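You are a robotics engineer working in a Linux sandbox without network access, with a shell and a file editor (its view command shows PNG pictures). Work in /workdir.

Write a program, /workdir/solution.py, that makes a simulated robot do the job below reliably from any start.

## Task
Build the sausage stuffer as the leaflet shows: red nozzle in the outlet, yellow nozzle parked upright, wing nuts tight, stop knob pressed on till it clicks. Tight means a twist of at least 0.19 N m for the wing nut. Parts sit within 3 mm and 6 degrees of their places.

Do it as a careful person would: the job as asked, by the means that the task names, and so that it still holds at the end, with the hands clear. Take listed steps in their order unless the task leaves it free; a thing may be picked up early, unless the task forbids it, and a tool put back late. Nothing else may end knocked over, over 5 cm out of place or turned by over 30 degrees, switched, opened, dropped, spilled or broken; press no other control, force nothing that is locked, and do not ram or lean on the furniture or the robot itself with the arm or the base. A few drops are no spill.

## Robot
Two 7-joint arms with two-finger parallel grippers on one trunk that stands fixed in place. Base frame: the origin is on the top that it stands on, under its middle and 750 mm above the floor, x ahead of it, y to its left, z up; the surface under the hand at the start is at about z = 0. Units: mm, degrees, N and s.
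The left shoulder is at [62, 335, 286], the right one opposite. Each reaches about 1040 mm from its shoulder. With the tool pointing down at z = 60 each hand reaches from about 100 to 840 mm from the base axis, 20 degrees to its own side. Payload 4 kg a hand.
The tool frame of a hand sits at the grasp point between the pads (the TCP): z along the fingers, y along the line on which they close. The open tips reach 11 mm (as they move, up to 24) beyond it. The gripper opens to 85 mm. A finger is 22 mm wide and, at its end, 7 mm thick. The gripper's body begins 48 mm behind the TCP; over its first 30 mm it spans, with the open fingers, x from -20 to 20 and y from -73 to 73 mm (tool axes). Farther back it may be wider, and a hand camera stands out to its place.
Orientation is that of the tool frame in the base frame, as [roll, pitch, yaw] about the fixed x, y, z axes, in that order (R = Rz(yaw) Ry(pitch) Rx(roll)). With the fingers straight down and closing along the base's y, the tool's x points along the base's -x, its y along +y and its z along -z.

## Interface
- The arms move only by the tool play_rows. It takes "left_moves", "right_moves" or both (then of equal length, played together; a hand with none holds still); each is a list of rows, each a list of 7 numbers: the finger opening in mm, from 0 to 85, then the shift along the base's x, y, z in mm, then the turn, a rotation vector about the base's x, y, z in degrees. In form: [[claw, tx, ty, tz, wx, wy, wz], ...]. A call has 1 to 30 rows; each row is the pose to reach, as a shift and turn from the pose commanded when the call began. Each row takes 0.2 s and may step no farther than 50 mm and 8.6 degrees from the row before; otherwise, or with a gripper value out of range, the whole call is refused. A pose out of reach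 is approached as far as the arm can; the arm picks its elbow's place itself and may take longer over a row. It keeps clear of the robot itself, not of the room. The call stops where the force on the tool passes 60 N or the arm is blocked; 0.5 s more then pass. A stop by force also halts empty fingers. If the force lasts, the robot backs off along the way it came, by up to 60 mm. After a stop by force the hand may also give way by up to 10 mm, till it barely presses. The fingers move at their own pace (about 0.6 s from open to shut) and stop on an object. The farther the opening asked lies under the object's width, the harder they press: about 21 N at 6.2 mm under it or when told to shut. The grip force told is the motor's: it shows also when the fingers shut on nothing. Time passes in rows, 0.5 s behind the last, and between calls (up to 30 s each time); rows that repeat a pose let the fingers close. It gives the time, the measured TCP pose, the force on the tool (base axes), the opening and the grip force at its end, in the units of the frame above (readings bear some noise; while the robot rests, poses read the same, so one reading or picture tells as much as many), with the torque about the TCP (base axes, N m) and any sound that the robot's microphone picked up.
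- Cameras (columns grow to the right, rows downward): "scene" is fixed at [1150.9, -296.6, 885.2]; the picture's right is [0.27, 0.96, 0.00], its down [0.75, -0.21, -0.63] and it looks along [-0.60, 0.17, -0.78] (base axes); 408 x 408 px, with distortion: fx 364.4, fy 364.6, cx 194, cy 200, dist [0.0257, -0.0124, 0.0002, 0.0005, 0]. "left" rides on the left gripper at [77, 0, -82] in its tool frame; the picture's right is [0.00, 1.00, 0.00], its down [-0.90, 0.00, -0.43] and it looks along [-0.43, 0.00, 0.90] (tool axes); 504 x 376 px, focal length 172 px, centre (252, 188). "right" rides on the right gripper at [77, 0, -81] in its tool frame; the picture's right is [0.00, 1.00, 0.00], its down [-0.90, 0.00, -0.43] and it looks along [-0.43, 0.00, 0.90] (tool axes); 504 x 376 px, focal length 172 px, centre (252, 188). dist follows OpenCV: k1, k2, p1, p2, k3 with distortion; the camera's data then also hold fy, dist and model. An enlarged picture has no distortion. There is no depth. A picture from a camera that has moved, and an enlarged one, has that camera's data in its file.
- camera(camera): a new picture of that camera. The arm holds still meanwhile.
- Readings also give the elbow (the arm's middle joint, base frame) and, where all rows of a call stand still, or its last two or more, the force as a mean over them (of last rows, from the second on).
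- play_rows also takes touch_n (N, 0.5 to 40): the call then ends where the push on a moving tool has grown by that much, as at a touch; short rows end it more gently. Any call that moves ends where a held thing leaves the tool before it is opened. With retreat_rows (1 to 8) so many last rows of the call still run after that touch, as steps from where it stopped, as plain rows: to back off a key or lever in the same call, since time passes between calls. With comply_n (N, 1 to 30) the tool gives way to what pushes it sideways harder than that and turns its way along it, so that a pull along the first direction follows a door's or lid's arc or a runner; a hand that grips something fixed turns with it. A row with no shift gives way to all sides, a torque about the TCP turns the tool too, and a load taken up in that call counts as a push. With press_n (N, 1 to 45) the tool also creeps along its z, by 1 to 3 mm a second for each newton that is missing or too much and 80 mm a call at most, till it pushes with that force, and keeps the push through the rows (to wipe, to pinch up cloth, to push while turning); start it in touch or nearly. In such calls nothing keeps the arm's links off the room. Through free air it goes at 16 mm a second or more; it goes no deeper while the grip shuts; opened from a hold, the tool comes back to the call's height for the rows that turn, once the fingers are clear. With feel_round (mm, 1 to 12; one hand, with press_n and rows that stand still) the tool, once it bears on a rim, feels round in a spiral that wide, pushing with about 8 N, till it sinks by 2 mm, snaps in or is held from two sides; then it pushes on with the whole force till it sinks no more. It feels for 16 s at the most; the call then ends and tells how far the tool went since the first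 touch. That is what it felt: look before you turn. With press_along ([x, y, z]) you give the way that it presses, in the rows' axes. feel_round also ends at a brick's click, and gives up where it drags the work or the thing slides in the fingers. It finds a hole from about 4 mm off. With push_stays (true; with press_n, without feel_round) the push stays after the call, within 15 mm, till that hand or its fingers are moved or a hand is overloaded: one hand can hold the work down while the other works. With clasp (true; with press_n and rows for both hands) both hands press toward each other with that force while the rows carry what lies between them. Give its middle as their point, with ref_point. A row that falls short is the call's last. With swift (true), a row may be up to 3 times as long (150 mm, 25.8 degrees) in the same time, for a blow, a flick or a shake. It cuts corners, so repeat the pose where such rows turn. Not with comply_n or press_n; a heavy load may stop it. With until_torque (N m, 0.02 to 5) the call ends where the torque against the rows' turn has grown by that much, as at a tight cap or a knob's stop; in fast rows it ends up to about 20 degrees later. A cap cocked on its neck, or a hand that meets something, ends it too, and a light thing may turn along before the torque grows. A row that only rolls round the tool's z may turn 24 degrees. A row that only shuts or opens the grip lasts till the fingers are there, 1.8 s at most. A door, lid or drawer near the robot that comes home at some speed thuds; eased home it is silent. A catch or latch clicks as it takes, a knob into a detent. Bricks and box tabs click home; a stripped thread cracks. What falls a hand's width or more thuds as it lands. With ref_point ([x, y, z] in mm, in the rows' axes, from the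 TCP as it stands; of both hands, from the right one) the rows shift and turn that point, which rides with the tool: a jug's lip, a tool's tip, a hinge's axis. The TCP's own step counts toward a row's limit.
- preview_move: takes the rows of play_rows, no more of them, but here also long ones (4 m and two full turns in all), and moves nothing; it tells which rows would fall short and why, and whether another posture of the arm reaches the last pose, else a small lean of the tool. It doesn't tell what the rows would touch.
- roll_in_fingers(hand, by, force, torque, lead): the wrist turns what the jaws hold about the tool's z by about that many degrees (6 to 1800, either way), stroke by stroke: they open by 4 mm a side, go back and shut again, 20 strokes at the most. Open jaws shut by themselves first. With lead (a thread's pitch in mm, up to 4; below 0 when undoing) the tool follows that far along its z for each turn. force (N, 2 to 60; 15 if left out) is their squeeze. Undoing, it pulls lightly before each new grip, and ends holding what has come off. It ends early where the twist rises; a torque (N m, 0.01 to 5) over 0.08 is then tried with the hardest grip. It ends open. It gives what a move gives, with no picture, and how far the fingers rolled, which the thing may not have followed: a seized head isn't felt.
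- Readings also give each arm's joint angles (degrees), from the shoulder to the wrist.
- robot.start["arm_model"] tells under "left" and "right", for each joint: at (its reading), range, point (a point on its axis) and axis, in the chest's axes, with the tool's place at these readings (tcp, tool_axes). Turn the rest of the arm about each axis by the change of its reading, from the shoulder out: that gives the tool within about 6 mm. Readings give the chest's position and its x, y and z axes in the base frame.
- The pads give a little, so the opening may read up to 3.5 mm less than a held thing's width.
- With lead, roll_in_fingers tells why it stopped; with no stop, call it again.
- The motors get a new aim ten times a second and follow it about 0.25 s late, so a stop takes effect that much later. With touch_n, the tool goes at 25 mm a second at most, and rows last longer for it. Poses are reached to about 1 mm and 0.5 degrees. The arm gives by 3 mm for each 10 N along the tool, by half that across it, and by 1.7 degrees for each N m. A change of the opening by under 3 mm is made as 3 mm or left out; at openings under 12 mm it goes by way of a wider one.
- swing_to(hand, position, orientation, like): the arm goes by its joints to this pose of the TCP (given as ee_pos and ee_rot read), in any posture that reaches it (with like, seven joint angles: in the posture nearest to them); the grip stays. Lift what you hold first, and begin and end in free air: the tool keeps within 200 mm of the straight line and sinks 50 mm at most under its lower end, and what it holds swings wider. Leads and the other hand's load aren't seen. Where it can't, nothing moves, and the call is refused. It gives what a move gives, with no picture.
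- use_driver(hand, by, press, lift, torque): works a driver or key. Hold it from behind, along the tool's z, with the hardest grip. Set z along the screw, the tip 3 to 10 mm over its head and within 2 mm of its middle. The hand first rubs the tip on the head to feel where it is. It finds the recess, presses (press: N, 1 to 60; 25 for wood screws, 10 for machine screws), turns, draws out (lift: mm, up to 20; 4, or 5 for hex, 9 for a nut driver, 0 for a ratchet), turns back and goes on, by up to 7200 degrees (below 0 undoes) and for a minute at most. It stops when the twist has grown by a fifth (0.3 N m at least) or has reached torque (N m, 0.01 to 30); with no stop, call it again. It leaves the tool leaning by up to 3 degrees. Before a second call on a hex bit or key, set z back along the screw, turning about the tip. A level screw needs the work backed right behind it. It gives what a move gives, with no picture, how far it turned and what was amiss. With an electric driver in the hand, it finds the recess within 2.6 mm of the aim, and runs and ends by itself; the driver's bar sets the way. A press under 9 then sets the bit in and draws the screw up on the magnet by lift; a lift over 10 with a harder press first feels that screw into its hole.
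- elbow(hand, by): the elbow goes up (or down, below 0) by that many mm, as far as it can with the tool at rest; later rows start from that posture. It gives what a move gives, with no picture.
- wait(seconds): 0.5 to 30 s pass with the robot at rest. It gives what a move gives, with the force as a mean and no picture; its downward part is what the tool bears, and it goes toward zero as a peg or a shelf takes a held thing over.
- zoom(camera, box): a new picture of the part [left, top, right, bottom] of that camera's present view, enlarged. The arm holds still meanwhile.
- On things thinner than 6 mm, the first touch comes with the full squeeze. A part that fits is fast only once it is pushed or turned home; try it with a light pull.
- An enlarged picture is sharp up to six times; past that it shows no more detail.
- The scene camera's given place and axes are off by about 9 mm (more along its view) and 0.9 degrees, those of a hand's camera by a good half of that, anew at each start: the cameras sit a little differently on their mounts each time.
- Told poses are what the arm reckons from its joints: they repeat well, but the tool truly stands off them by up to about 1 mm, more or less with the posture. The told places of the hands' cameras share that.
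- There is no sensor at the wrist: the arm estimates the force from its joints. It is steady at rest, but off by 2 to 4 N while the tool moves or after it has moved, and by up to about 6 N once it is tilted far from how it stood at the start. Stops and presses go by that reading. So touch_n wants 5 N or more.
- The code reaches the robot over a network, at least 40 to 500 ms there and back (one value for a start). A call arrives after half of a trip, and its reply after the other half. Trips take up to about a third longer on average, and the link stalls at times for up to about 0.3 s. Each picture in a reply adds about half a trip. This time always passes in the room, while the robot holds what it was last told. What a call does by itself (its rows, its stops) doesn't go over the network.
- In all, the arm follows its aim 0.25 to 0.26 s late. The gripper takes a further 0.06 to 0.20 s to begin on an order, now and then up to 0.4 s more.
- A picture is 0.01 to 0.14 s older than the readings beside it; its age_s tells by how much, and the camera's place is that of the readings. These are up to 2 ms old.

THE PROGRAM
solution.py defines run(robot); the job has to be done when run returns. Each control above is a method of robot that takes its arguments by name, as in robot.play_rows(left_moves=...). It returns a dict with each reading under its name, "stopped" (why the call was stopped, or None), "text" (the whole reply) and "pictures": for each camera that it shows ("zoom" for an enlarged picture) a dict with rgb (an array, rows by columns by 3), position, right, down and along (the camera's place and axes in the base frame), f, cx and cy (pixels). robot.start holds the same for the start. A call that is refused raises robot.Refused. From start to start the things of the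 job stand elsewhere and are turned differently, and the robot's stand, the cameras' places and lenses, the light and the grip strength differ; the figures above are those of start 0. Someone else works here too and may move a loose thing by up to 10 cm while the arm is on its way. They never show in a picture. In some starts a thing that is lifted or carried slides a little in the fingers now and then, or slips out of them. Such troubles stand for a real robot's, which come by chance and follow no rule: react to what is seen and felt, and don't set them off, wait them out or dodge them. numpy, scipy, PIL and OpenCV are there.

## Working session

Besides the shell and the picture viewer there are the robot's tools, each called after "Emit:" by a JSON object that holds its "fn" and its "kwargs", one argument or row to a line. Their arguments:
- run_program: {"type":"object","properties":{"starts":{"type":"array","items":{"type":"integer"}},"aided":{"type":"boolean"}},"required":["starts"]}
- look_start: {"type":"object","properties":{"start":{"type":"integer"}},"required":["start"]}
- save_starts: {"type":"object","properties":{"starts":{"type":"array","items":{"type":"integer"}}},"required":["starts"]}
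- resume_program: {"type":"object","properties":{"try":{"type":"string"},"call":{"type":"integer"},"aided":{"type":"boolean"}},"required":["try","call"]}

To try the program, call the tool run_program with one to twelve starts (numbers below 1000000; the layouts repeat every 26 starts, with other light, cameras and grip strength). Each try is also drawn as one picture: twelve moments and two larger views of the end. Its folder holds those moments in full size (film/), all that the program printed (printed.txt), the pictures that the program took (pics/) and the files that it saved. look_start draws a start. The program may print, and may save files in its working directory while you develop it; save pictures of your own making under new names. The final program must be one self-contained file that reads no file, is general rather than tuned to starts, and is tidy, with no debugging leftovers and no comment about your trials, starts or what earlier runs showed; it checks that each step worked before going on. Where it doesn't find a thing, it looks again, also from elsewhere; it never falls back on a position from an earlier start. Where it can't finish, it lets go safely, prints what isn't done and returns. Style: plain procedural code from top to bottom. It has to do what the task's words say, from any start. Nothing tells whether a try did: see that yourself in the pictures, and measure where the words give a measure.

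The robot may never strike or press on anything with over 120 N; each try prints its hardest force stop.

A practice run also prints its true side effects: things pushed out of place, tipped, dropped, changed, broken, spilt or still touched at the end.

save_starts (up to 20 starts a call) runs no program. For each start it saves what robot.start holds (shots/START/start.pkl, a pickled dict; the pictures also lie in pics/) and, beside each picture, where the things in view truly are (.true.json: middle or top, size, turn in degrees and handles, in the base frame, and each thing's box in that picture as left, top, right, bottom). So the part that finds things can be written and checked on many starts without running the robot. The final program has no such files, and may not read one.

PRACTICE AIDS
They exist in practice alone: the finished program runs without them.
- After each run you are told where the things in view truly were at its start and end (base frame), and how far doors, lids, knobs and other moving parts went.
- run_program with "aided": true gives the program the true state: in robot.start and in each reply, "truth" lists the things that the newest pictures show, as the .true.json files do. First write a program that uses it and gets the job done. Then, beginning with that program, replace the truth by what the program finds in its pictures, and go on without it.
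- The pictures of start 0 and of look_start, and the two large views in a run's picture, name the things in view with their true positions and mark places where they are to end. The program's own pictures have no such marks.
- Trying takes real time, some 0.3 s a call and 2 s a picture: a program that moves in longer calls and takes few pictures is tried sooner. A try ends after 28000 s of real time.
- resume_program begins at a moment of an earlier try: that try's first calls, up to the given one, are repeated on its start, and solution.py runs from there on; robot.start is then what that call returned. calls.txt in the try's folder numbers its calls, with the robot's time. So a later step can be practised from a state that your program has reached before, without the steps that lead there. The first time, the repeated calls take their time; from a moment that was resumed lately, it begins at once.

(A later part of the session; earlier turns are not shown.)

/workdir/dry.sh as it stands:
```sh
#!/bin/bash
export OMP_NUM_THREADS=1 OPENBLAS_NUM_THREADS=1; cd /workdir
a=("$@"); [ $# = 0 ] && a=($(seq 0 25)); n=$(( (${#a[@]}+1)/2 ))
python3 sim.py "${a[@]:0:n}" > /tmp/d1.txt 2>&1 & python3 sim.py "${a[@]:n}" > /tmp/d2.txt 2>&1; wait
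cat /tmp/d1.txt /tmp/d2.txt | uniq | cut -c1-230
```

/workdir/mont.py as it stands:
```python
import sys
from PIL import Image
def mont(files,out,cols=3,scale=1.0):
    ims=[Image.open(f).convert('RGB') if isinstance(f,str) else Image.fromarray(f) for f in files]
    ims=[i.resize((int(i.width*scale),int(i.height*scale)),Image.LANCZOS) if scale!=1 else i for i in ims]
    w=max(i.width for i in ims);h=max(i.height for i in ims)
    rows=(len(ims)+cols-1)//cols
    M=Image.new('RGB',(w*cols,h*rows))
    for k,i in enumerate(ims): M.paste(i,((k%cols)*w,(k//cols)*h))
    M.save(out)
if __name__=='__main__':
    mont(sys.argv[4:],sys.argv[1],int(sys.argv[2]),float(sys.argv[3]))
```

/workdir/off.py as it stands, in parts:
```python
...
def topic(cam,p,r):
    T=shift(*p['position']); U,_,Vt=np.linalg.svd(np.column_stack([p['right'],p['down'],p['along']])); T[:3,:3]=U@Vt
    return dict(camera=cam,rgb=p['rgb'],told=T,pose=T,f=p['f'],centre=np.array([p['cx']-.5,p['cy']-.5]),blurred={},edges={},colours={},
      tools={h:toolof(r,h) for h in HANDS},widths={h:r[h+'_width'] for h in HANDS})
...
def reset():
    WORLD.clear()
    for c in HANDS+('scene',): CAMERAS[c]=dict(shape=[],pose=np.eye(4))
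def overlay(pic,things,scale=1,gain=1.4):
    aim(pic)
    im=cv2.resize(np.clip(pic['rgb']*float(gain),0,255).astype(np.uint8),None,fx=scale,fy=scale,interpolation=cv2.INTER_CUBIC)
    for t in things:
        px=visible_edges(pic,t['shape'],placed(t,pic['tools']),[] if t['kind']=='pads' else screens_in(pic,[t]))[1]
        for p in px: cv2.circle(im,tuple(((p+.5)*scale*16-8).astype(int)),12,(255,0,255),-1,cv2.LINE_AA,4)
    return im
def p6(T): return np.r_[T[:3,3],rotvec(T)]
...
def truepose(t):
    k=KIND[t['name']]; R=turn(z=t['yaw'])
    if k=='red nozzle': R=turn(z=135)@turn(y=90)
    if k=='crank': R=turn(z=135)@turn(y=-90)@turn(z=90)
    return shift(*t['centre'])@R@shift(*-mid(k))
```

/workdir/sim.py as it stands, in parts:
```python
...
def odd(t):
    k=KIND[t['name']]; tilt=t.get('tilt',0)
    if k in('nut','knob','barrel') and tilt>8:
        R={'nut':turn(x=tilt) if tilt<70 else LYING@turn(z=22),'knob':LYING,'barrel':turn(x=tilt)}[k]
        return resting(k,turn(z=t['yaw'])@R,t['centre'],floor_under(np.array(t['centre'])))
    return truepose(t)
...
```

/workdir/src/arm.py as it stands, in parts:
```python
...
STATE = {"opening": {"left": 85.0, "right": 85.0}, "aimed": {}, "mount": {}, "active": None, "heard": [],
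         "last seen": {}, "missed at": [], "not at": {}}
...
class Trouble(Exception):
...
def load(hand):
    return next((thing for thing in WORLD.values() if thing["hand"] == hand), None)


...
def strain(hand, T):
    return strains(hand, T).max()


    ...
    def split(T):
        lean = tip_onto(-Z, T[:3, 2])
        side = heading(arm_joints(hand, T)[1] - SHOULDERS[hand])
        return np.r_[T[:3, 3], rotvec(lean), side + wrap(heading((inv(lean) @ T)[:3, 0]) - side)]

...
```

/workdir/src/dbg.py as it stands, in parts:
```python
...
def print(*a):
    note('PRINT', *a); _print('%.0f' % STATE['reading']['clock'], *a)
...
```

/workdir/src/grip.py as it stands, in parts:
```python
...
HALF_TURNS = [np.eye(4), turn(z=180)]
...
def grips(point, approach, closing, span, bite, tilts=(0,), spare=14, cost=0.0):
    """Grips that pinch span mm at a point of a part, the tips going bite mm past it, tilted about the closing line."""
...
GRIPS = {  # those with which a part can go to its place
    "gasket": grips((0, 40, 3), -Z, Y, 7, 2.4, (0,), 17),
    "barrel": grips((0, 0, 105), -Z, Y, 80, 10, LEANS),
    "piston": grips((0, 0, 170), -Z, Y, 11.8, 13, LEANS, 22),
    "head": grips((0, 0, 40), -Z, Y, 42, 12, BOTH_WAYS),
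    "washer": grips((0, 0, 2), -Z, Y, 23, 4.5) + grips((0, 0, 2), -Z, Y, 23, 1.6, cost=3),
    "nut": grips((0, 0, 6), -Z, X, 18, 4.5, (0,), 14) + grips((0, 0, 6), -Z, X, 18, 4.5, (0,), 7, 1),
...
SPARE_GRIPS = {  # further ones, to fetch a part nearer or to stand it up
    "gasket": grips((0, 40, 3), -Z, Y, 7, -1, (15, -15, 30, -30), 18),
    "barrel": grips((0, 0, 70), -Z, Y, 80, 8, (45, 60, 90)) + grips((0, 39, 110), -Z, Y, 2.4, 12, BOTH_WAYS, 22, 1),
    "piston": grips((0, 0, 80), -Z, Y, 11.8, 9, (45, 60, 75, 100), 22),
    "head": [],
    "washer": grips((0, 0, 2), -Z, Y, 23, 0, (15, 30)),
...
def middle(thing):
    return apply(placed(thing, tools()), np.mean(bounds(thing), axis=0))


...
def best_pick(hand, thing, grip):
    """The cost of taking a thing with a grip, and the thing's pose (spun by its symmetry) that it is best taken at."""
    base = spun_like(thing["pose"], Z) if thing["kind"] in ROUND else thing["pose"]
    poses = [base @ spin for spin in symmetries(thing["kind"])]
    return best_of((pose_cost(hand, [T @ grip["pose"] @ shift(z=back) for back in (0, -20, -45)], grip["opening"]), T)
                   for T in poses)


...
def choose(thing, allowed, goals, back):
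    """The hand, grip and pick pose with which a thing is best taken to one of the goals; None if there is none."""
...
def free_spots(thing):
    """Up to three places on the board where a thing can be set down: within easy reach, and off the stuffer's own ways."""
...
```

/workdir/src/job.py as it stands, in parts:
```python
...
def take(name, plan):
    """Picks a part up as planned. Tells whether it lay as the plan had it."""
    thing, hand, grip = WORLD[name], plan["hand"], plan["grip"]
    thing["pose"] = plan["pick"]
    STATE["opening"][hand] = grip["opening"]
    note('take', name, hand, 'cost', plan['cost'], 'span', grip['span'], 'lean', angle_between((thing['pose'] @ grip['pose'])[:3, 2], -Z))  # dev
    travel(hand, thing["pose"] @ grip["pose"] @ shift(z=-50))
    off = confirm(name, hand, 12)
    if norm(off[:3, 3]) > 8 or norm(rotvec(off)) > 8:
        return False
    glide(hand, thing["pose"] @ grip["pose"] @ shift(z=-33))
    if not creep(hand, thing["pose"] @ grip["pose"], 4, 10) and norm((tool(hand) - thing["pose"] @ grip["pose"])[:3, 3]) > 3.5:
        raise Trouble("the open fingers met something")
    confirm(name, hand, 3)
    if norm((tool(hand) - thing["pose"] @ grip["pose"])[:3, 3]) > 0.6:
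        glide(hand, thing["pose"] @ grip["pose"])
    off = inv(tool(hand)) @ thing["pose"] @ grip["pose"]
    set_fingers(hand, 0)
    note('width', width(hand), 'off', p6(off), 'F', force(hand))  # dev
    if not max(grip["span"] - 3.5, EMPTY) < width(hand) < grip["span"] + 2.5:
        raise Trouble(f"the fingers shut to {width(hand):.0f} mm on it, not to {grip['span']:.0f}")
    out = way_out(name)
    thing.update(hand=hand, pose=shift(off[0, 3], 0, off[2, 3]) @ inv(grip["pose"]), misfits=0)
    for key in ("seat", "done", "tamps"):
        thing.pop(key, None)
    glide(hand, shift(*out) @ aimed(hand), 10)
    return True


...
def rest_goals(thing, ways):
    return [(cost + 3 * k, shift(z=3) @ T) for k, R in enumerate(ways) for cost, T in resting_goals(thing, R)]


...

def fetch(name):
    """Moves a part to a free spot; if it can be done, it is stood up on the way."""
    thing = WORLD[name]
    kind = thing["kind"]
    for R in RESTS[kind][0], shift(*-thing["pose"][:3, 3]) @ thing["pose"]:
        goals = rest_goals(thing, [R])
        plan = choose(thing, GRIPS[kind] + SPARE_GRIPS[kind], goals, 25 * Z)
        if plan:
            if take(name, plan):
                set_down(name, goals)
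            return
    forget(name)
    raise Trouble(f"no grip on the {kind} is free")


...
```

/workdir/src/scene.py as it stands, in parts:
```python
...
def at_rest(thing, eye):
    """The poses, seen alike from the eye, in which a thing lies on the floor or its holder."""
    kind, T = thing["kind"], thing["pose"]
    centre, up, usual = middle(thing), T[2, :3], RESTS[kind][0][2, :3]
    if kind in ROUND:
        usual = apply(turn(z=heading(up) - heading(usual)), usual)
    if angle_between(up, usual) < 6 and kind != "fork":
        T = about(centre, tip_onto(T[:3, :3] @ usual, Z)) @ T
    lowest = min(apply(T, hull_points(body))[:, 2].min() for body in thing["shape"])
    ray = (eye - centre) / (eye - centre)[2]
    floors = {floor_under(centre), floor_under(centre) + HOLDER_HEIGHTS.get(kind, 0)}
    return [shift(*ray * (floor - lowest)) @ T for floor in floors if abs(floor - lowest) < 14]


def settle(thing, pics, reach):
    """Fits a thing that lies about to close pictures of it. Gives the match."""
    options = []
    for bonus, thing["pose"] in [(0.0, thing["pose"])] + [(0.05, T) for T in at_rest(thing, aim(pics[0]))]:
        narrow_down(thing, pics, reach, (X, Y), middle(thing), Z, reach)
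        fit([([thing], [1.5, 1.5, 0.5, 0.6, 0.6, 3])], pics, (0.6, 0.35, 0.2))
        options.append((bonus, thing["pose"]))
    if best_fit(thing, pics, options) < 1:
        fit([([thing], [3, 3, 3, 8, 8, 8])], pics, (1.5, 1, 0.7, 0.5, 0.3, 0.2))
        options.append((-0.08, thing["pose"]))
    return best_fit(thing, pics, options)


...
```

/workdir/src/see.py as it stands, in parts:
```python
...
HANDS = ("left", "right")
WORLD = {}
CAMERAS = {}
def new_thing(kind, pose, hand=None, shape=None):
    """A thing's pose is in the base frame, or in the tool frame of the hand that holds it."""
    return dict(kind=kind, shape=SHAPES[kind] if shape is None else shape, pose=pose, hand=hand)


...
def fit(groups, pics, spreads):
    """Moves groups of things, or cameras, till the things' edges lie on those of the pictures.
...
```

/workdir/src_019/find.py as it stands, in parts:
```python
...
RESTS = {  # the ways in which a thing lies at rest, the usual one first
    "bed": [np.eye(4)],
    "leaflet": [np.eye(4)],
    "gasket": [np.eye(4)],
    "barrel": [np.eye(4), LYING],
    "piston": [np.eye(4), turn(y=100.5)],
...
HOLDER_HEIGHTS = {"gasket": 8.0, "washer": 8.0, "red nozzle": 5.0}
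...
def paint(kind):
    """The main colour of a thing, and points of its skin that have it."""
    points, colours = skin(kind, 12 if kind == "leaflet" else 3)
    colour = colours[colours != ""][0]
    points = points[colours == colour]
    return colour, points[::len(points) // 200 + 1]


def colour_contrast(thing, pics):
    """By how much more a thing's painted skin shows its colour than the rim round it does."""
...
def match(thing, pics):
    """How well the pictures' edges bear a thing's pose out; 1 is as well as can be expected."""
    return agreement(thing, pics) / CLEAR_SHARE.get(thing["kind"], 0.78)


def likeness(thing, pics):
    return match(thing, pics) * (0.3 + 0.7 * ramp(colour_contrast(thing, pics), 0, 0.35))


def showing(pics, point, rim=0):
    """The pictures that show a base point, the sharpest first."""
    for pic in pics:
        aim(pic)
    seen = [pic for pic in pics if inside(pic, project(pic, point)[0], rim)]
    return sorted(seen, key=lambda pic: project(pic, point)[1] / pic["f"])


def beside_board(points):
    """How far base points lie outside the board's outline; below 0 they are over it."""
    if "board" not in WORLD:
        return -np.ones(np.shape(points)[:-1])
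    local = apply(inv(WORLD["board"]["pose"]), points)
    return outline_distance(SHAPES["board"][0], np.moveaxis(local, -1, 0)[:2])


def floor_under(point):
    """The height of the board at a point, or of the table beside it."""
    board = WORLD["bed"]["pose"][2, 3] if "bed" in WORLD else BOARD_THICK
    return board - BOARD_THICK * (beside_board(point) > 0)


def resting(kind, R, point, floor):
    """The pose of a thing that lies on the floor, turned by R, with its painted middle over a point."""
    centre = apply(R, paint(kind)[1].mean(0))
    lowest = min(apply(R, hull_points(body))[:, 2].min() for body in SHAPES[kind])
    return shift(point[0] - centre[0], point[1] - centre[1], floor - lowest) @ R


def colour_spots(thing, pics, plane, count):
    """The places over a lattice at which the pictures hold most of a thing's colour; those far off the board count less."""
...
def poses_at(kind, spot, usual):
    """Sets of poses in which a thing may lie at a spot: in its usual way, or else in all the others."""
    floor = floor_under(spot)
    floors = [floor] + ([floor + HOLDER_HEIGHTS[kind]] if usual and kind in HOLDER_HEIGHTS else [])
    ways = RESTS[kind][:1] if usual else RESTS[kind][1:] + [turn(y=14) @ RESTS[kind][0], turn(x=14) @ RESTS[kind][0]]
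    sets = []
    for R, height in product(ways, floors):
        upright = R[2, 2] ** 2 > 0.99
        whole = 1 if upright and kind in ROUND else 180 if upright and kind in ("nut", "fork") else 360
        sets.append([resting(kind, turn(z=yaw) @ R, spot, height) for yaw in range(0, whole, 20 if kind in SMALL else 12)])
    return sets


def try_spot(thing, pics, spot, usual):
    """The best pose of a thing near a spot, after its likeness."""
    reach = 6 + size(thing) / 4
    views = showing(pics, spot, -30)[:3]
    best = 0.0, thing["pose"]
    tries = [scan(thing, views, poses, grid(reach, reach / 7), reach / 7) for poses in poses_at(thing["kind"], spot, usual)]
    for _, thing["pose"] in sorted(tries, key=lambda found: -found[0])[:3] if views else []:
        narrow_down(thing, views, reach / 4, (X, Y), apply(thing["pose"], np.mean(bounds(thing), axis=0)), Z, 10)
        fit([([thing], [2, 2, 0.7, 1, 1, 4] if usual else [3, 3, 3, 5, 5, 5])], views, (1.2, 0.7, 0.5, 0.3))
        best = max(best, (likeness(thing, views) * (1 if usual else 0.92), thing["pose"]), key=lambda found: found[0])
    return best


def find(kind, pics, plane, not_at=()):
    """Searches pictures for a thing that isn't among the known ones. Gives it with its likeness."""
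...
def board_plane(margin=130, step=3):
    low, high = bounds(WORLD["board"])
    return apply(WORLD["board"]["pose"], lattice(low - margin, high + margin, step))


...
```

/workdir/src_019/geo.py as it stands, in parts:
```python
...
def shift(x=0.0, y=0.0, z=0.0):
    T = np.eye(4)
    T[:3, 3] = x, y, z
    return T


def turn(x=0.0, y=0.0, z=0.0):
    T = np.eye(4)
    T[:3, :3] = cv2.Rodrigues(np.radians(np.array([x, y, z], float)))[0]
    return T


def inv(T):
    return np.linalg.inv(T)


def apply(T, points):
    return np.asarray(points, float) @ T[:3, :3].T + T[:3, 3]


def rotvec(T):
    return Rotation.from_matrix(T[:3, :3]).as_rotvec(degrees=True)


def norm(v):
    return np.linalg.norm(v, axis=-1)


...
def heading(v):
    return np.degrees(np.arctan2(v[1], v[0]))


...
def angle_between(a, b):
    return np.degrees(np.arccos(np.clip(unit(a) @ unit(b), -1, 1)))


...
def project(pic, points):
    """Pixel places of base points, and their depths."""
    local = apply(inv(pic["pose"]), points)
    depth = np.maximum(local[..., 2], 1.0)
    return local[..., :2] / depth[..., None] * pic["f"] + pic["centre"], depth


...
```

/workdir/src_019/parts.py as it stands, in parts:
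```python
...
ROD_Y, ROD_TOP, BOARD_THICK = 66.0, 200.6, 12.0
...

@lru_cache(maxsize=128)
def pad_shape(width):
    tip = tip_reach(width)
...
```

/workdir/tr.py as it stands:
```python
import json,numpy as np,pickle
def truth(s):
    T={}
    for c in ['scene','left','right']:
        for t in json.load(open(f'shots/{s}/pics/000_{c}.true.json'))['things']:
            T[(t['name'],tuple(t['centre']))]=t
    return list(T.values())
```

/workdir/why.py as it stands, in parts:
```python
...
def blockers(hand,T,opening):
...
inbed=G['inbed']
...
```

```bash
cd /workdir && python3 - <<'E'
import re
p='src/find.py'; s=open(p).read()
s=s.replace('''def floor_under(point):
    """The height of the board at a point, or of the table beside it."""
    board = WORLD["bed"]["pose"][2, 3] if "bed" in WORLD else BOARD_THICK
    return board - BOARD_THICK * (beside_board(point) > 0)
''','''def floor_under(point, overhang=0):
    """The height of the board at a point, or of the table where that is more than overhang mm beside the board."""
    board = WORLD["bed"]["pose"][2, 3] if "bed" in WORLD else BOARD_THICK
    return board - BOARD_THICK * (beside_board(point) > overhang)


def floors_for(kind, point, on_holder=True):
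    """The heights at which a thing near a point may lie: on the board, on the table or on its holder."""
    floors = {floor_under(point, overhang) for overhang in (-12, 12)}
    return floors | {max(floors) + HOLDER_HEIGHTS.get(kind, 0) * on_holder}
''')
s=s.replace('''    floor = floor_under(spot)
    floors = [floor] + ([floor + HOLDER_HEIGHTS[kind]] if usual and kind in HOLDER_HEIGHTS else [])
''','')
s=s.replace('for R, height in product(ways, floors):','for R, height in product(ways, floors_for(kind, spot, usual)):')
open(p,'w').write(s)
p='src/scene.py'; s=open(p).read()
s=s.replace('''    floors = {floor_under(centre), floor_under(centre) + HOLDER_HEIGHTS.get(kind, 0)}
    return [shift(*ray * (floor - lowest)) @ T for floor in floors if abs(floor - lowest) < 14]''','''    return [shift(*ray * (floor - lowest)) @ T for floor in floors_for(kind, centre) if abs(floor - lowest) < 14]''')
open(p,'w').write(s)
p='src/grip.py'; s=open(p).read()
s=s.replace('grips((0, 0, 2), -Z, Y, 23, 1.6, cost=3)','grips((0, 0, 2), -Z, Y, 23, 2.7, cost=3)')
open(p,'w').write(s)
p='src/job.py'; s=open(p).read()
s=s.replace('if norm(off[:3, 3]) > 8 or norm(rotvec(off)) > 8:','if norm(off[:3, 3]) > 3 or norm(rotvec(off)) > 5:')
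open(p,'w').write(s)
p='src/parts.py'; s=open(p).read()
s=s.replace('''@lru_cache(maxsize=128)
def pad_shape''','''@lru_cache(maxsize=8)
def pad_shape''').replace('''@lru_cache(maxsize=128)
def link_shape''','''@lru_cache(maxsize=8)
def link_shape''')
open(p,'w').write(s)
E
export OMP_NUM_THREADS=1 OPENBLAS_NUM_THREADS=1; (time python3 t9.py 022_start134) 2>&1 | tail -6
python3 - <<'E'
from tr import truth
for s in (2,16,12,13,5):
    for t in truth(s):
        if t.get('tilt',0)>3 or t['name'] in('stuffer bed',): print(s,{k:v for k,v in t.items() if k not in('box','handles')})
E
```

```text
134 5 wide, rss 171 | board 1.09 1s 171 | leaf 1.16 1s 215 | head 0.81 e39 109s 247 <<< | barr 0.99 e1 1s 261 | pist 1.05 e1 1s 275 | cran 0.90 e1 8s 286 | red  0.96 e0 2s 292 | yell 1.04 e0 1s 293 | gask 1.17 e1 1s 300 | fork 0.99 e1 2s 310 | wash 1.03 e1 2s 325 | wash 1.02 e1 2s 325 | knob 1.01 e1 1s 330 | nut 0.98 e1 1s 331 | nut 1.07 e1 1s 333
{'edges': 70, 'blurred': 21, 'colours': 50} 52 CacheInfo(hits=4233, misses=1, maxsize=8, currsize=1) CacheInfo(hits=4233, misses=1, maxsize=8, currsize=1)

real	2m14.778s
user	2m13.461s
sys	0m0.298s
2 {'name': 'stuffer crank', 'centre': [732.0, -137.0, 25.0], 'size': [89.0, 26.0, 96.0], 'yaw': 135.0, 'tilt': 90, 'foot_top_z': [11.0, 38.0]}
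2 {'name': 'wide nozzle', 'centre': [338.0, 278.0, 34.0], 'size': [33.0, 33.0, 115.0], 'yaw': 169.0, 'tilt': 90, 'foot_top_z': [17.0, 50.0]}
2 {'name': 'wing nut', 'centre': [340.0, -148.0, 8.0], 'size': [18.0, 38.0, 21.0], 'yaw': 136.0, 'tilt': 90, 'foot_top_z': [-7.0, 23.0]}
2 {'name': 'stop knob', 'centre': [652.0, 74.0, 13.0], 'size': [26.0, 26.0, 27.0], 'yaw': 131.0, 'tilt': 90, 'foot_top_z': [-5.0, 31.0]}
2 {'name': 'stuffer bed', 'centre': [445.0, -49.0, 113.0], 'size': [162.0, 170.0, 201.0], 'yaw': 135.0, 'tilt': 0, 'foot_top_z': [12.0, 213.0]}
16 {'name': 'stuffer crank', 'centre': [732.0, -137.0, 25.0], 'size': [89.0, 26.0, 96.0], 'yaw': 135.0, 'tilt': 90, 'foot_top_z': [11.0, 38.0]}
16 {'name': 'wide nozzle', 'centre': [338.0, 278.0, 34.0], 'size': [33.0, 33.0, 115.0], 'yaw': 169.0, 'tilt': 90, 'foot_top_z': [17.0, 50.0]}
16 {'name': 'wing nut', 'centre': [585.0, 154.0, 8.0], 'size': [18.0, 38.0, 21.0], 'yaw': 135.0, 'tilt': 90, 'foot_top_z': [-7.0, 23.0]}
16 {'name': 'stuffer bed', 'centre': [445.0, -49.0, 113.0], 'size': [162.0, 170.0, 201.0], 'yaw': 135.0, 'tilt': 0, 'foot_top_z': [12.0, 213.0]}
12 {'name': 'stuffer crank', 'centre': [732.0, -66.0, 25.0], 'size': [89.0, 26.0, 96.0], 'yaw': 135.0, 'tilt': 90, 'foot_top_z': [11.0, 38.0]}
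12 {'name': 'wide nozzle', 'centre': [338.0, 348.0, 34.0], 'size': [33.0, 33.0, 115.0], 'yaw': 169.0, 'tilt': 90, 'foot_top_z': [17.0, 50.0]}
12 {'name': 'wing nut', 'centre': [458.0, 327.0, 15.0], 'size': [18.0, 38.0, 21.0], 'yaw': -37.0, 'tilt': 57, 'foot_top_z': [-8.0, 38.0]}
12 {'name': 'stuffer bed', 'centre': [445.0, 22.0, 113.0], 'size': [162.0, 170.0, 201.0], 'yaw': 135.0, 'tilt': 0, 'foot_top_z': [12.0, 213.0]}
13 {'name': 'stuffer crank', 'centre': [732.0, -279.0, 25.0], 'size': [89.0, 26.0, 96.0], 'yaw': 135.0, 'tilt': 90, 'foot_top_z': [11.0, 38.0]}
13 {'name': 'wide nozzle', 'centre': [338.0, 136.0, 34.0], 'size': [33.0, 33.0, 115.0], 'yaw': 169.0, 'tilt': 90, 'foot_top_z': [17.0, 50.0]}
13 {'name': 'wing nut', 'centre': [237.0, -177.0, 12.0], 'size': [18.0, 38.0, 21.0], 'yaw': -89.0, 'tilt': 13, 'foot_top_z': [-3.0, 27.0]}
13 {'name': 'stuffer bed', 'centre': [445.0, -190.0, 113.0], 'size': [162.0, 170.0, 201.0], 'yaw': 135.0, 'tilt': 0, 'foot_top_z': [12.0, 213.0]}
5 {'name': 'stuffer barrel', 'centre': [734.0, -498.0, 68.0], 'size': [80.0, 80.0, 120.0], 'yaw': -60.0, 'tilt': 15, 'foot_top_z': [-2.0, 139.0]}
5 {'name': 'stuffer crank', 'centre': [732.0, -208.0, 25.0], 'size': [89.0, 26.0, 96.0], 'yaw': 135.0, 'tilt': 90, 'foot_top_z': [11.0, 38.0]}
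5 {'name': 'wide nozzle', 'centre': [338.0, 207.0, 34.0], 'size': [33.0, 33.0, 115.0], 'yaw': 169.0, 'tilt': 90, 'foot_top_z': [17.0, 50.0]}
5 {'name': 'stuffer bed', 'centre': [445.0, -119.0, 113.0], 'size': [162.0, 170.0, 201.0], 'yaw': 135.0, 'tilt': 0, 'foot_top_z': [12.0, 213.0]}
```

```bash
cd /workdir && cat > t11.py <<'E'
# offline survey pictures of a logged run
import os; os.environ['SRC']='geo parts see find arm grip scene'
from off import *
import off; G=vars(off)
from tr import truth
G['note']=lambda *a:None; G['shot']=lambda *a:None; G['inbed']=lambda T:0
def setup(d):
    s=int(d.split('start')[1]); reset()
    w,cams,st,n=pickle.load(open(f'runs/{d}/cp_gasket.pkl','rb')); CAMERAS.update(cams); STATE.update(st)
    log=pickle.load(open(f'runs/{d}/log.pkl','rb'))[:n]; P=[];last=None
    for nm,kw,r in log:
        if 'left_width' in r: last=r
        if nm=='zoom': P.append((kw['box'],topic(kw['camera'],r['pictures']['zoom'],last)))
    STATE['reading']=last
    wi=[i for i,(b,p) in enumerate(P) if b[2]-b[0]>500 and i>5 and P[i-1][0][2]-P[i-1][0][0]<300 and np.allclose(P[i-2][1]['told'],p['told'],atol=.5)]
    close=[P[i-k][1] for i in wi for k in (2,1)]
    for k in ('bed','board','holders','leaflet'): WORLD[k]=new_thing(k,w[k]['pose'])
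    return close,truth(s%26),w
E
python3 - <<'E'
from t11 import *
close,T,w=setup('022_start134')
t=[t for t in T if t['name']=='gear head'][0]; print(t['centre'],t['yaw'],t.get('tilt'),t['foot_top_z'])
th=new_thing('head',truepose(t)); c=apply(th['pose'],paint('head')[1].mean(0)); print('beside',beside_board(c),beside_board(th['pose'][:3,3]),th['pose'][:3,3])
views=showing(close,c,-30)[:3]
print([match(th,[v]) for v in views], likeness(th,views))
fit([([th],[2,2,.7,1,1,4])],views,(1.2,.7,.5,.3)); print(p6(th['pose']),[match(th,[v]) for v in views], likeness(th,views),colour_contrast(th,views))
spots=colour_spots(th,close,board_plane(),14); print(np.array(spots)[:5],c)
for u in (True,False):
    t0=time.time(); q,P=try_spot(new_thing('head',np.eye(4)),close,spots[0],u); print(u,q,p6(P),time.time()-t0)
ims=[]
for v in views:
    im=overlay(v,[th],2); p=(project(v,c)[0]*2).astype(int); x=np.clip(p[0]-200,0,im.shape[1]-400); y=np.clip(p[1]-200,0,im.shape[0]-400); ims.append(im[y:y+400,x:x+400])
cv2.imwrite('/tmp/a.png',np.hstack(ims)[...,::-1])
E
```

```text
[126.0, 110.0, 38.0] 180.0 0 [12.0, 64.0]
beside 0.0 2.1999999999999997 [106.2 110.   12. ]
[np.float64(0.8795830068079791), np.float64(0.8145695740012038)] 0.8521207906966402
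[106.61 111.4   11.72  -0.28  -1.2  179.66] [np.float64(0.9349709788059343), np.float64(0.9247450477451107)] 0.9306792224568188 0.9276850819587708
[[ 109.4   108.68   12.63]
 [ 124.29  161.7    12.63]
 [ 724.41 -103.93   12.63]
 [ 164.56  117.12   12.63]
 [ 124.2    55.64   12.63]] [109.91 109.48  31.03]
True 0.8137493842711209 [106.77 111.56  12.21   0.94  -0.12  -0.39] 4.21187424659729
False 0.4729988984230943 [102.79 111.06  10.63  -0.36  16.03  -0.17] 13.837910652160645
```

View /tmp/a.png

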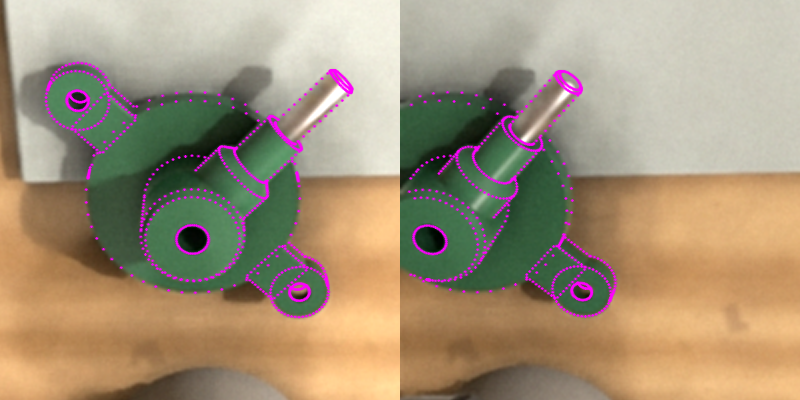

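```bash
cd /workdir && python3 - <<'E'
p='src/find.py'; s=open(p).read()
s=s.replace('''        best = max(best, (likeness(thing, views) * (1 if usual else 0.92), thing["pose"]), key=lambda found: found[0])
    return best
''','''        for thing["pose"] in look_alikes(thing):
            best = max(best, (likeness(thing, views) * (1 if usual else 0.92), thing["pose"]), key=lambda found: found[0])
    return best
''')
s=s.replace('''def try_spot(thing''','''def look_alikes(thing):
    """A thing's pose and, for the gear head, the half turn from it, which only the shaft tells apart."""
    return [thing["pose"]] + [thing["pose"] @ turn(z=180)] * (thing["kind"] == "head")


def try_spot(thing''')
open(p,'w').write(s)
p='src/scene.py'; s=open(p).read()
s=s.replace('''        fit([([thing], [1.5, 1.5, 0.5, 0.6, 0.6, 3])], pics, (0.6, 0.35, 0.2))
        options.append((bonus, thing["pose"]))
''','''        fit([([thing], [1.5, 1.5, 0.5, 0.6, 0.6, 3])], pics, (0.6, 0.35, 0.2))
        options += [(bonus, T) for T in look_alikes(thing)]
''')
open(p,'w').write(s)
p='sim.py'; s=open(p).read()
s=s.replace('''        return resting(k,turn(z=t['yaw'])@R''','''        if tilt>70: t=dict(t,yaw=heading(WORLD['bed']['pose'][:3,1]*np.sign(apply(inv(WORLD['bed']['pose']),t['centre'])[1])))
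        return resting(k,turn(z=t['yaw'])@R''')
open(p,'w').write(s)
E
export OMP_NUM_THREADS=1 OPENBLAS_NUM_THREADS=1; (time python3 t9.py 022_start134) 2>&1 | tail -6; ./dry.sh 2 16
```

```text
134 5 wide, rss 171 | board 1.09 1s 171 | leaf 1.16 1s 217 | head 0.93 e1 4s 220 | barr 0.99 e1 1s 238 | pist 1.05 e1 1s 264 | cran 0.90 e1 7s 277 | red  0.96 e0 2s 285 | yell 1.04 e0 1s 287 | gask 1.17 e1 1s 297 | fork 0.99 e1 2s 304 | wash 1.03 e1 2s 324 | wash 1.02 e1 2s 324 | knob 1.01 e1 0s 329 | nut 0.98 e1 1s 334 | nut 1.07 e1 1s 335
{'edges': 66, 'blurred': 21, 'colours': 50} 52 CacheInfo(hits=2455, misses=1, maxsize=8, currsize=1) CacheInfo(hits=2455, misses=1, maxsize=8, currsize=1)

real	0m26.555s
user	0m26.142s
sys	0m0.301s
nut 2: there is no headway with it
Stopped: gave up on the nut 2. Not done: nut 2, tightening, knob, crank, red nozzle, fork, yellow nozzle.
2 clock 2356 calls 992 cpu 143 gaR:4.1/0 baR:1.4/0 piR:0.3/0 heR:0.8/0 waR:2.9/0 waR:2.7/0 nuL:3.2/0 nuL:3.6/0 nuL:9.0/0 nuL:8.3/0 nuL:8.3/0 nuL:8.3/0 nuL:8.3/0 nuL:8.3/0 nuL:8.3/0 nuL:8.3/0 nuL:8.3/0 nuL:8.3/0 nuL:8.3/0 nuL:8.3/0
16 clock 715 calls 220 cpu 24 gaR:4.6/0 baR:1.4/0 piR:0.7/0 heR:0.9/0 waR:2.9/0 waR:2.6/0 nuL:3.9/0 nuL:12.2/45 nuL:3.6/0 knR:3.1/14 crR:8.9/0 reR:1.5/0 foR:2.2/14 yeR:1.2/0
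```

```bash
cd /workdir && cat > t12.py <<'E'
from why import *
setup(2,'nut 2'); th=WORLD['nut 2']; print(inbed(th['pose']), middle(th))
def report():
  for g in GRIPS['nut']+SPARE_GRIPS['nut']:
    for h in HANDS:
      for S in HALF_TURNS:
        T=th['pose']@S@g['pose']; lean=angle_between(T[:3,2],-Z); st=max(strain(h,T@shift(z=b)) for b in(0,-45))
        if lean<66 and st<1.3 and abs(T[2,1])<0.5: print(' ',h,'span',g['span'],'lean %d toward %d cam %d strain %.2f'%(lean,heading(T[:3,2]),heading(T[:3,0]),st),blockers(h,T,g['opening']))
report()
for yaw in (0,90):
    th['pose']=resting('nut',turn(z=yaw)@RESTS['nut'][2],free_spots(th)[0],12); print(yaw,middle(th)); report()
E
python3 t12.py
```

```text
[ 25.06 135.47  -3.03 -57.43  85.15  85.15] [ 338.84 -149.27    8.97]
  left span 36.7 lean 45 toward 45 cam -135 strain 0.24 ['leaflet -2.3', 'table -8.1', 'trunk -28.5']
  left span 36.7 lean 45 toward 45 cam 45 strain 0.56 ['leaflet -2.3', 'trunk -28.5']
  left span 36.7 lean 45 toward 45 cam 45 strain 0.56 ['leaflet -2.3', 'trunk -28.5']
  left span 36.7 lean 45 toward 45 cam -135 strain 0.24 ['leaflet -2.3', 'table -8.1', 'trunk -28.5']
  left span 36.7 lean 0 toward 132 cam -135 strain 0.19 []
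  right span 36.7 lean 0 toward 132 cam -135 strain 1.17 []
  left span 36.7 lean 0 toward 132 cam 45 strain 0.26 ['bed -6.1', 'head -10.3', 'washer 1 -6.3', 'nut 1 -7.6']
  right span 36.7 lean 0 toward 132 cam 45 strain 0.66 ['bed -6.1', 'head -10.3', 'washer 1 -6.3', 'nut 1 -7.6']
  left span 36.7 lean 0 toward -39 cam 45 strain 0.26 ['bed -6.1', 'head -10.3', 'washer 1 -6.3', 'nut 1 -7.6']
  right span 36.7 lean 0 toward -39 cam 45 strain 0.66 ['bed -6.1', 'head -10.3', 'washer 1 -6.3', 'nut 1 -7.6']
  left span 36.7 lean 0 toward -39 cam -135 strain 0.19 []
  right span 36.7 lean 0 toward -39 cam -135 strain 1.17 []
0 [566.15  67.12  20.97]
  left span 36.7 lean 0 toward -90 cam 0 strain 0.07 []
  right span 36.7 lean 0 toward -90 cam 0 strain 0.10 []
  left span 36.7 lean 0 toward -90 cam -180 strain 0.85 []
  right span 36.7 lean 0 toward -90 cam -180 strain 0.64 []
  left span 36.7 lean 0 toward -89 cam -180 strain 0.85 []
  right span 36.7 lean 0 toward -89 cam -180 strain 0.64 []
  left span 36.7 lean 0 toward -89 cam 0 strain 0.07 []
  right span 36.7 lean 0 toward -89 cam 0 strain 0.10 []
90 [564.35  68.76  20.97]
  left span 36.7 lean 45 toward -90 cam 90 strain 0.11 ['fork -3.8']
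  left span 36.7 lean 45 toward -90 cam -90 strain 0.60 ['fork -3.8']
  left span 36.7 lean 45 toward -90 cam -90 strain 0.60 ['fork -3.8']
  left span 36.7 lean 45 toward -90 cam 90 strain 0.11 ['fork -3.8']
  left span 36.7 lean 0 toward 0 cam 90 strain 0.29 []
  right span 36.7 lean 0 toward 0 cam 90 strain 0.13 []
  left span 36.7 lean 0 toward 0 cam -90 strain 0.16 ['head -7.4', 'washer 2 -5.7']
  right span 36.7 lean 0 toward 0 cam -90 strain 0.38 ['head -7.4', 'washer 2 -5.7']
  left span 36.7 lean 0 toward 0 cam -90 strain 0.16 ['head -7.4', 'washer 2 -5.7']
  right span 36.7 lean 0 toward 0 cam -90 strain 0.38 ['head -7.4', 'washer 2 -5.7']
  left span 36.7 lean 0 toward 0 cam 90 strain 0.29 []
  right span 36.7 lean 0 toward 0 cam 90 strain 0.13 []
```

```bash
cd /workdir && python3 - <<'E'
p='src/job.py'; s=open(p).read()
s=s.replace('''def fetch(name):
    """Moves a part to a free spot; if it can be done, it is stood up on the way."""
    thing = WORLD[name]
    kind = thing["kind"]
    for R in RESTS[kind][0], shift(*-thing["pose"][:3, 3]) @ thing["pose"]:
        goals = rest_goals(thing, [R])
        plan''','''def can_stand_up(thing, T):
    """Whether a thing, once it lies at T, can be taken with a grip that also holds it the usual way up."""
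    kind = thing["kind"]
    return any(best_pick(hand, dict(thing, pose=T), grip) for grip in GRIPS[kind] + SPARE_GRIPS[kind] for hand in HANDS
               if angle_between((RESTS[kind][0] @ grip["pose"])[:3, 2], -Z) < 62)


def fetch(name):
    """Moves a part to a free spot and stands it up there, or else lays it so that this can be done next."""
    thing = WORLD[name]
    kind = thing["kind"]
    for upright in (True, False):
        goals = rest_goals(thing, [RESTS[kind][0] if upright else shift(*-thing["pose"][:3, 3]) @ thing["pose"]])
        goals = [(cost + (0 if upright or can_stand_up(thing, T) else 20), T) for cost, T in goals]
        plan''')
open(p,'w').write(s)
E
./dry.sh 2 16
```

```text
nut 2: there is no headway with it
Stopped: gave up on the nut 2. Not done: nut 2, tightening, knob, crank, red nozzle, fork, yellow nozzle.
2 clock 2374 calls 992 cpu 455 gaR:4.1/0 baR:1.4/0 piR:0.3/0 heR:0.8/0 waR:2.9/0 waR:2.7/0 nuL:3.2/0 nuL:3.6/0 nuL:9.0/0 nuL:8.4/0 nuL:8.4/0 nuL:8.4/0 nuL:8.4/0 nuL:8.4/0 nuL:8.4/0 nuL:8.4/0 nuL:8.4/0 nuL:8.4/0 nuL:8.4/0 nuL:8.4/0
16 clock 715 calls 220 cpu 26 gaR:4.6/0 baR:1.4/0 piR:0.7/0 heR:0.9/0 waR:2.9/0 waR:2.6/0 nuL:3.9/0 nuL:12.2/45 nuL:3.6/0 knR:3.1/14 crR:8.9/0 reR:1.5/0 foR:2.2/14 yeR:1.2/0
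```

```bash
cd /workdir && cat >> t12.py <<'E'
print('-----')
th['pose']=resting('nut',turn(z=0)@RESTS['nut'][2],free_spots(th)[0],12)
print([inbed(shift(*s))[:2] for s in free_spots(th)])
for cost,T in rest_goals(th,[shift(*-th['pose'][:3,3])@th['pose']]):
    ok=can_stand_up(th,T)
    if ok:
        old=th['pose']; th['pose']=shift(z=-3)@T
        plan=choose(th,GRIPS['nut']+SPARE_GRIPS['nut'],rest_goals(th,[np.eye(4)]),25*Z); th['pose']=old
        print(cost,T[:3,3],heading(T[:3,2]),plan and plan['cost'])
E
python3 t12.py | sed -n '/-----/,$p'
```

```text
-----
[array([  18.5, -166.5]), array([343.5,  83.5]), array([343.5, -41.5])]
0.0 [559.97  59.47  23.97] 59.99999999999999 9.883356369408771
0.0 [560.11  74.68  23.97] -59.99999999999999 None
0.25 [149.06 120.15  23.97] 0.0 None
0.25 [150.2  115.75  23.97] 29.999999999999996 None
0.25 [157.93 128.85  23.97] -90.00000000000001 10.23507232905133
0.25 [150.28 124.53  23.97] -30.00000000000003 None
0.5 [241.91 216.1   23.97] -59.99999999999999 None
```

```bash
cd /workdir && grep -l "slipped\|left the" runs/*/notes.txt runs/*/printed.txt 2>/dev/null; grep -h "thud" runs/*/notes.txt | head; for d in runs/019* runs/022*; do [ -f $d/notes.txt ] && echo $d $(grep -c " take " $d/notes.txt) $(grep " held " $d/notes.txt | python3 -c "
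import sys,re
m=0
for l in sys.stdin:
    v=[float(x) for x in re.findall(r'-?\d+\.\d*',l[l.index('held'):])]
    if max(map(abs,v[:6]))>2: print(l.split()[2:5],v[:6],end='; ')
"); done | cut -c1-260
```

```text
runs/019_start104/notes.txt
runs/019_start124/notes.txt
runs/019_start104/printed.txt
runs/019_start124/printed.txt
[49 111s] play_rows heard: thud | stopped in row 8 (right hand): the held thing left the tool; the commanded pose is now the measured one
[102 201s] play_rows heard: thud | stopped in row 16 (right hand): the held thing left the tool; the commanded pose is now the measured one
runs/019_start104 13
runs/019_start107 9 ['held', 'nut', '[-0.6'] [-0.6, -0.95, 0.34, 0.74, -0.31, 3.24]; ['line', 'nut', '2'] [-0.1, -0.13, 0.44, -0.49, -0.18, 3.82];
runs/019_start109 8
runs/019_start112 12 ['held', 'gasket', '[-0.32'] [-0.32, -0.85, 0.35, -0.57, -2.24, -0.02];
runs/019_start113 10
runs/019_start117 12 ['held', 'knob', '['] [0.4, -0.1, 1.02, -0.03, 2.91, 0.01];
runs/019_start118 12
runs/019_start124 15 ['held', 'barrel', '[-0.69'] [-0.69, 0.17, 2.41, -0.22, -0.28, -0.0];
runs/022_start130 1
runs/022_start131 0
runs/022_start133 0
runs/022_start134 15
runs/022_start135 13
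runs/022_start136 0
runs/022_start137 20 ['held', 'washer', '[-0.89'] [-0.89, -0.35, -1.24, 3.98, -0.7, 0.03];
runs/022_start138 0
runs/022_start139 13
runs/022_start140 0
runs/022_start141 0
runs/022_start142 0Traceback (most recent call last):
  File "<string>", line 6, in <module>
    if max(map(abs,v[:6]))>2: print(l.split()[2:5],v[:6],end='; ')
       ~~~^^^^^^^^^^^^^^^^
ValueError: max() iterable argument is empty
Traceback (most recent call last):
  File "<string>", line 6, in <module>
    if max(map(abs,v[:6]))>2: print(l.split()[2:5],v[:6],end='; ')
       ~~~^^^^^^^^^^^^^^^^
ValueError: max() iterable argument is empty
```

```bash
cd /workdir && for s in 104 124; do echo == $s; grep -n -B3 -A9 "left the" runs/019_start$s/notes.txt | sed 's/  */ /g' | cut -c1-170; done
```

```text
== 104
19-[43 100s] confirm gasket [-0.16 0.23 -0.62 0.48 1.18 0. ] 1.15 [-371.69 -44.28 7.23 0.29 0.49 -0.84]
20-[46 105s] confirm gasket [ 0.16 0.01 -0.08 -0.03 -0.27 0. ] 1.08 [-371.53 -44.27 7.15 0.26 0.22 -0.85]
21-[47 106s] width 7.20 off [ 0.01 0.43 0.29 -0.16 0.02 -0.24] F [-0.3 0.3 -1.9]
22:[49 111s] play_rows heard: thud | stopped in row 8 (right hand): the held thing left the tool; the commanded pose is now the measured one
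23-[49 111s] PRINT gasket: it slipped out of the fingers
24-[55 118s] found gasket 1.20 [-366.25 -35.08 6.99 -0.22 0.15 -139.37]
25-[55 118s] take gasket right cost 3.77 span 7 lean 0.21
26-[57 123s] confirm gasket [ 0.09 0.14 0.09 0.49 -0.51 -0. ] 1.16 [-366.1 -35.17 7.08 -0.12 -0.58 -87.89]
27-[60 128s] confirm gasket [-0.3 -0.26 -0.21 -0.15 0.27 -0. ] 1.11 [-366.37 -34.89 6.87 -0.03 -0.25 -87.89]
28-[61 130s] width 6.40 off [ 0.52 0.08 -0.15 0.04 -0.42 -0.09] F [ 0. 0.6 -1.4]
29-[64 138s] bed [ 0.11 0.19 -0.19 -0. 0. 0.13] 1.00
30-[65 138s] held gasket [-0.45 -1.03 0.35] [-1.32 -0.57 -0. ] 1.10
31-[65 138s] miss [-1.47 0.34 21.87] 1.33
--
56-[96 189s] confirm piston [ 0.22 0.07 -0.5 0.15 0.09 0. ] 1.11 [-347.14 -171. -0.38 0.14 -0. 56.68]
57-[99 194s] confirm piston [-0.19 0.03 -0.16 -0.03 -0.02 0. ] 1.13 [-347.27 -171.14 -0.54 0.12 -0.04 56.68]
58-[100 195s] width 12.00 off [ 0.47 0.21 -0.25 -0.16 -0.08 0.28] F [ 1.1 0. -1.6]
59:[102 201s] play_rows heard: thud | stopped in row 16 (right hand): the held thing left the tool; the commanded pose is now the measured one
60-[102 201s] PRINT piston: it slipped out of the fingers
61-[108 209s] found piston 1.08 [-105.39 -40.39 -0.45 -0. 0.17 -129.39]
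62-[108 209s] take piston right cost 0.31 span 11.80 lean 0.13
63-[110 212s] confirm piston [ 0.27 -0.4 0.13 0.03 0.05 0. ] 1.06 [-104.91 -40.38 -0.32 0.14 0.05 56.57]
64-[113 217s] confirm piston [ 0.13 0.26 -0.1 -0. -0.08 0. ] 1.09 [-105.05 -40.13 -0.42 0.17 -0.02 56.57]
65-[114 219s] width 11.60 off [-0.01 0.19 -0.47 -0.04 0. 0.03] F [ 1. -0.2 -0.4]
66-[117 225s] bed [-0.55 0.09 0.26 0. 0. -0.07] 0.85
67-[118 225s] held piston [ 0.72 0. -0.26] [-0.12 0.09 0. ] 1.08
68-[118 225s] miss [ 0.44 -0.48 21.4 ] 44.84
== 124
63-[105 247s] confirm head [-0.45 0.49 -0.24 0.36 0.13 -0. ] 1.02 [367.35 72.86 -0.56 -0. 0.25 71.77]
64-[108 254s] confirm head [ 0.22 -0.26 -0.11 -0.01 -0.07 0. ] 1.05 [367.67 72.99 -0.67 0.03 0.18 71.77]
65-[110 259s] width 42.00 off [ 0.13 0.58 0.44 -0.23 0.12 -0.13] F [ 0.5 -0.3 1.3]
66:[112 263s] play_rows stopped in row 4 (right hand): the held thing left the tool; the commanded pose is now the measured one
67-[112 263s] PRINT head: it slipped out of the fingers
68-[119 281s] found head 0.86 [ 368.79 74.82 -0.64 -0.15 0.32 -108.84]
69-[119 281s] take head right cost 1.10 span 42 lean 0.31
70-[122 320s] confirm head [ 0.28 -0.04 0.13 0.16 -0.28 -0.14] 0.84 [ 368.67 74.57 -0.52 -0.31 -0.02 -108.99]
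71-[125 327s] confirm head [-0. -0.01 -0.38 -0.01 0.11 0.04] 0.92 [ 368.65 74.57 -0.9 -0.2 0.07 -108.94]
72-[126 332s] width 42.00 off [-0.06 0.04 0.17 0.24 -0.09 -0.22] F [-0.9 1.6 0.7]
73:[127 334s] play_rows stopped in row 6 (right hand): the held thing left the tool; the commanded pose is now the measured one
74-[127 334s] PRINT head: it slipped out of the fingers
75-[134 352s] found head 1.08 [370.04 79.24 -0.59 0.41 -0.14 71.39]
76-[134 352s] take head right cost 1.10 span 42 lean 0.41
77-[137 365s] confirm head [-0.45 0.04 0.18 -0.11 0.5 0.01] 1.02 [369.86 78.82 -0.41 0.01 0.23 71.4 ]
78-[140 372s] confirm head [ 0.17 0.02 -0.27 -0.03 -0.06 0.04] 1.06 [369.89 78.99 -0.68 0.02 0.16 71.44]
79-[141 375s] width 42.00 off [ 0.19 0.49 0.06 -0.01 0.11 0. ] F [0.9 0.7 0.5]
80-[144 384s] bed [ 0.18 -0.25 -0.25 0. 0. -0.12] 0.90
81-[145 384s] held head [-0.02 -0.09 0.36] [-0. 0.33 -0. ] 1.06
82-[145 384s] miss [-0.24 -1.28 21.17] 0.56
```

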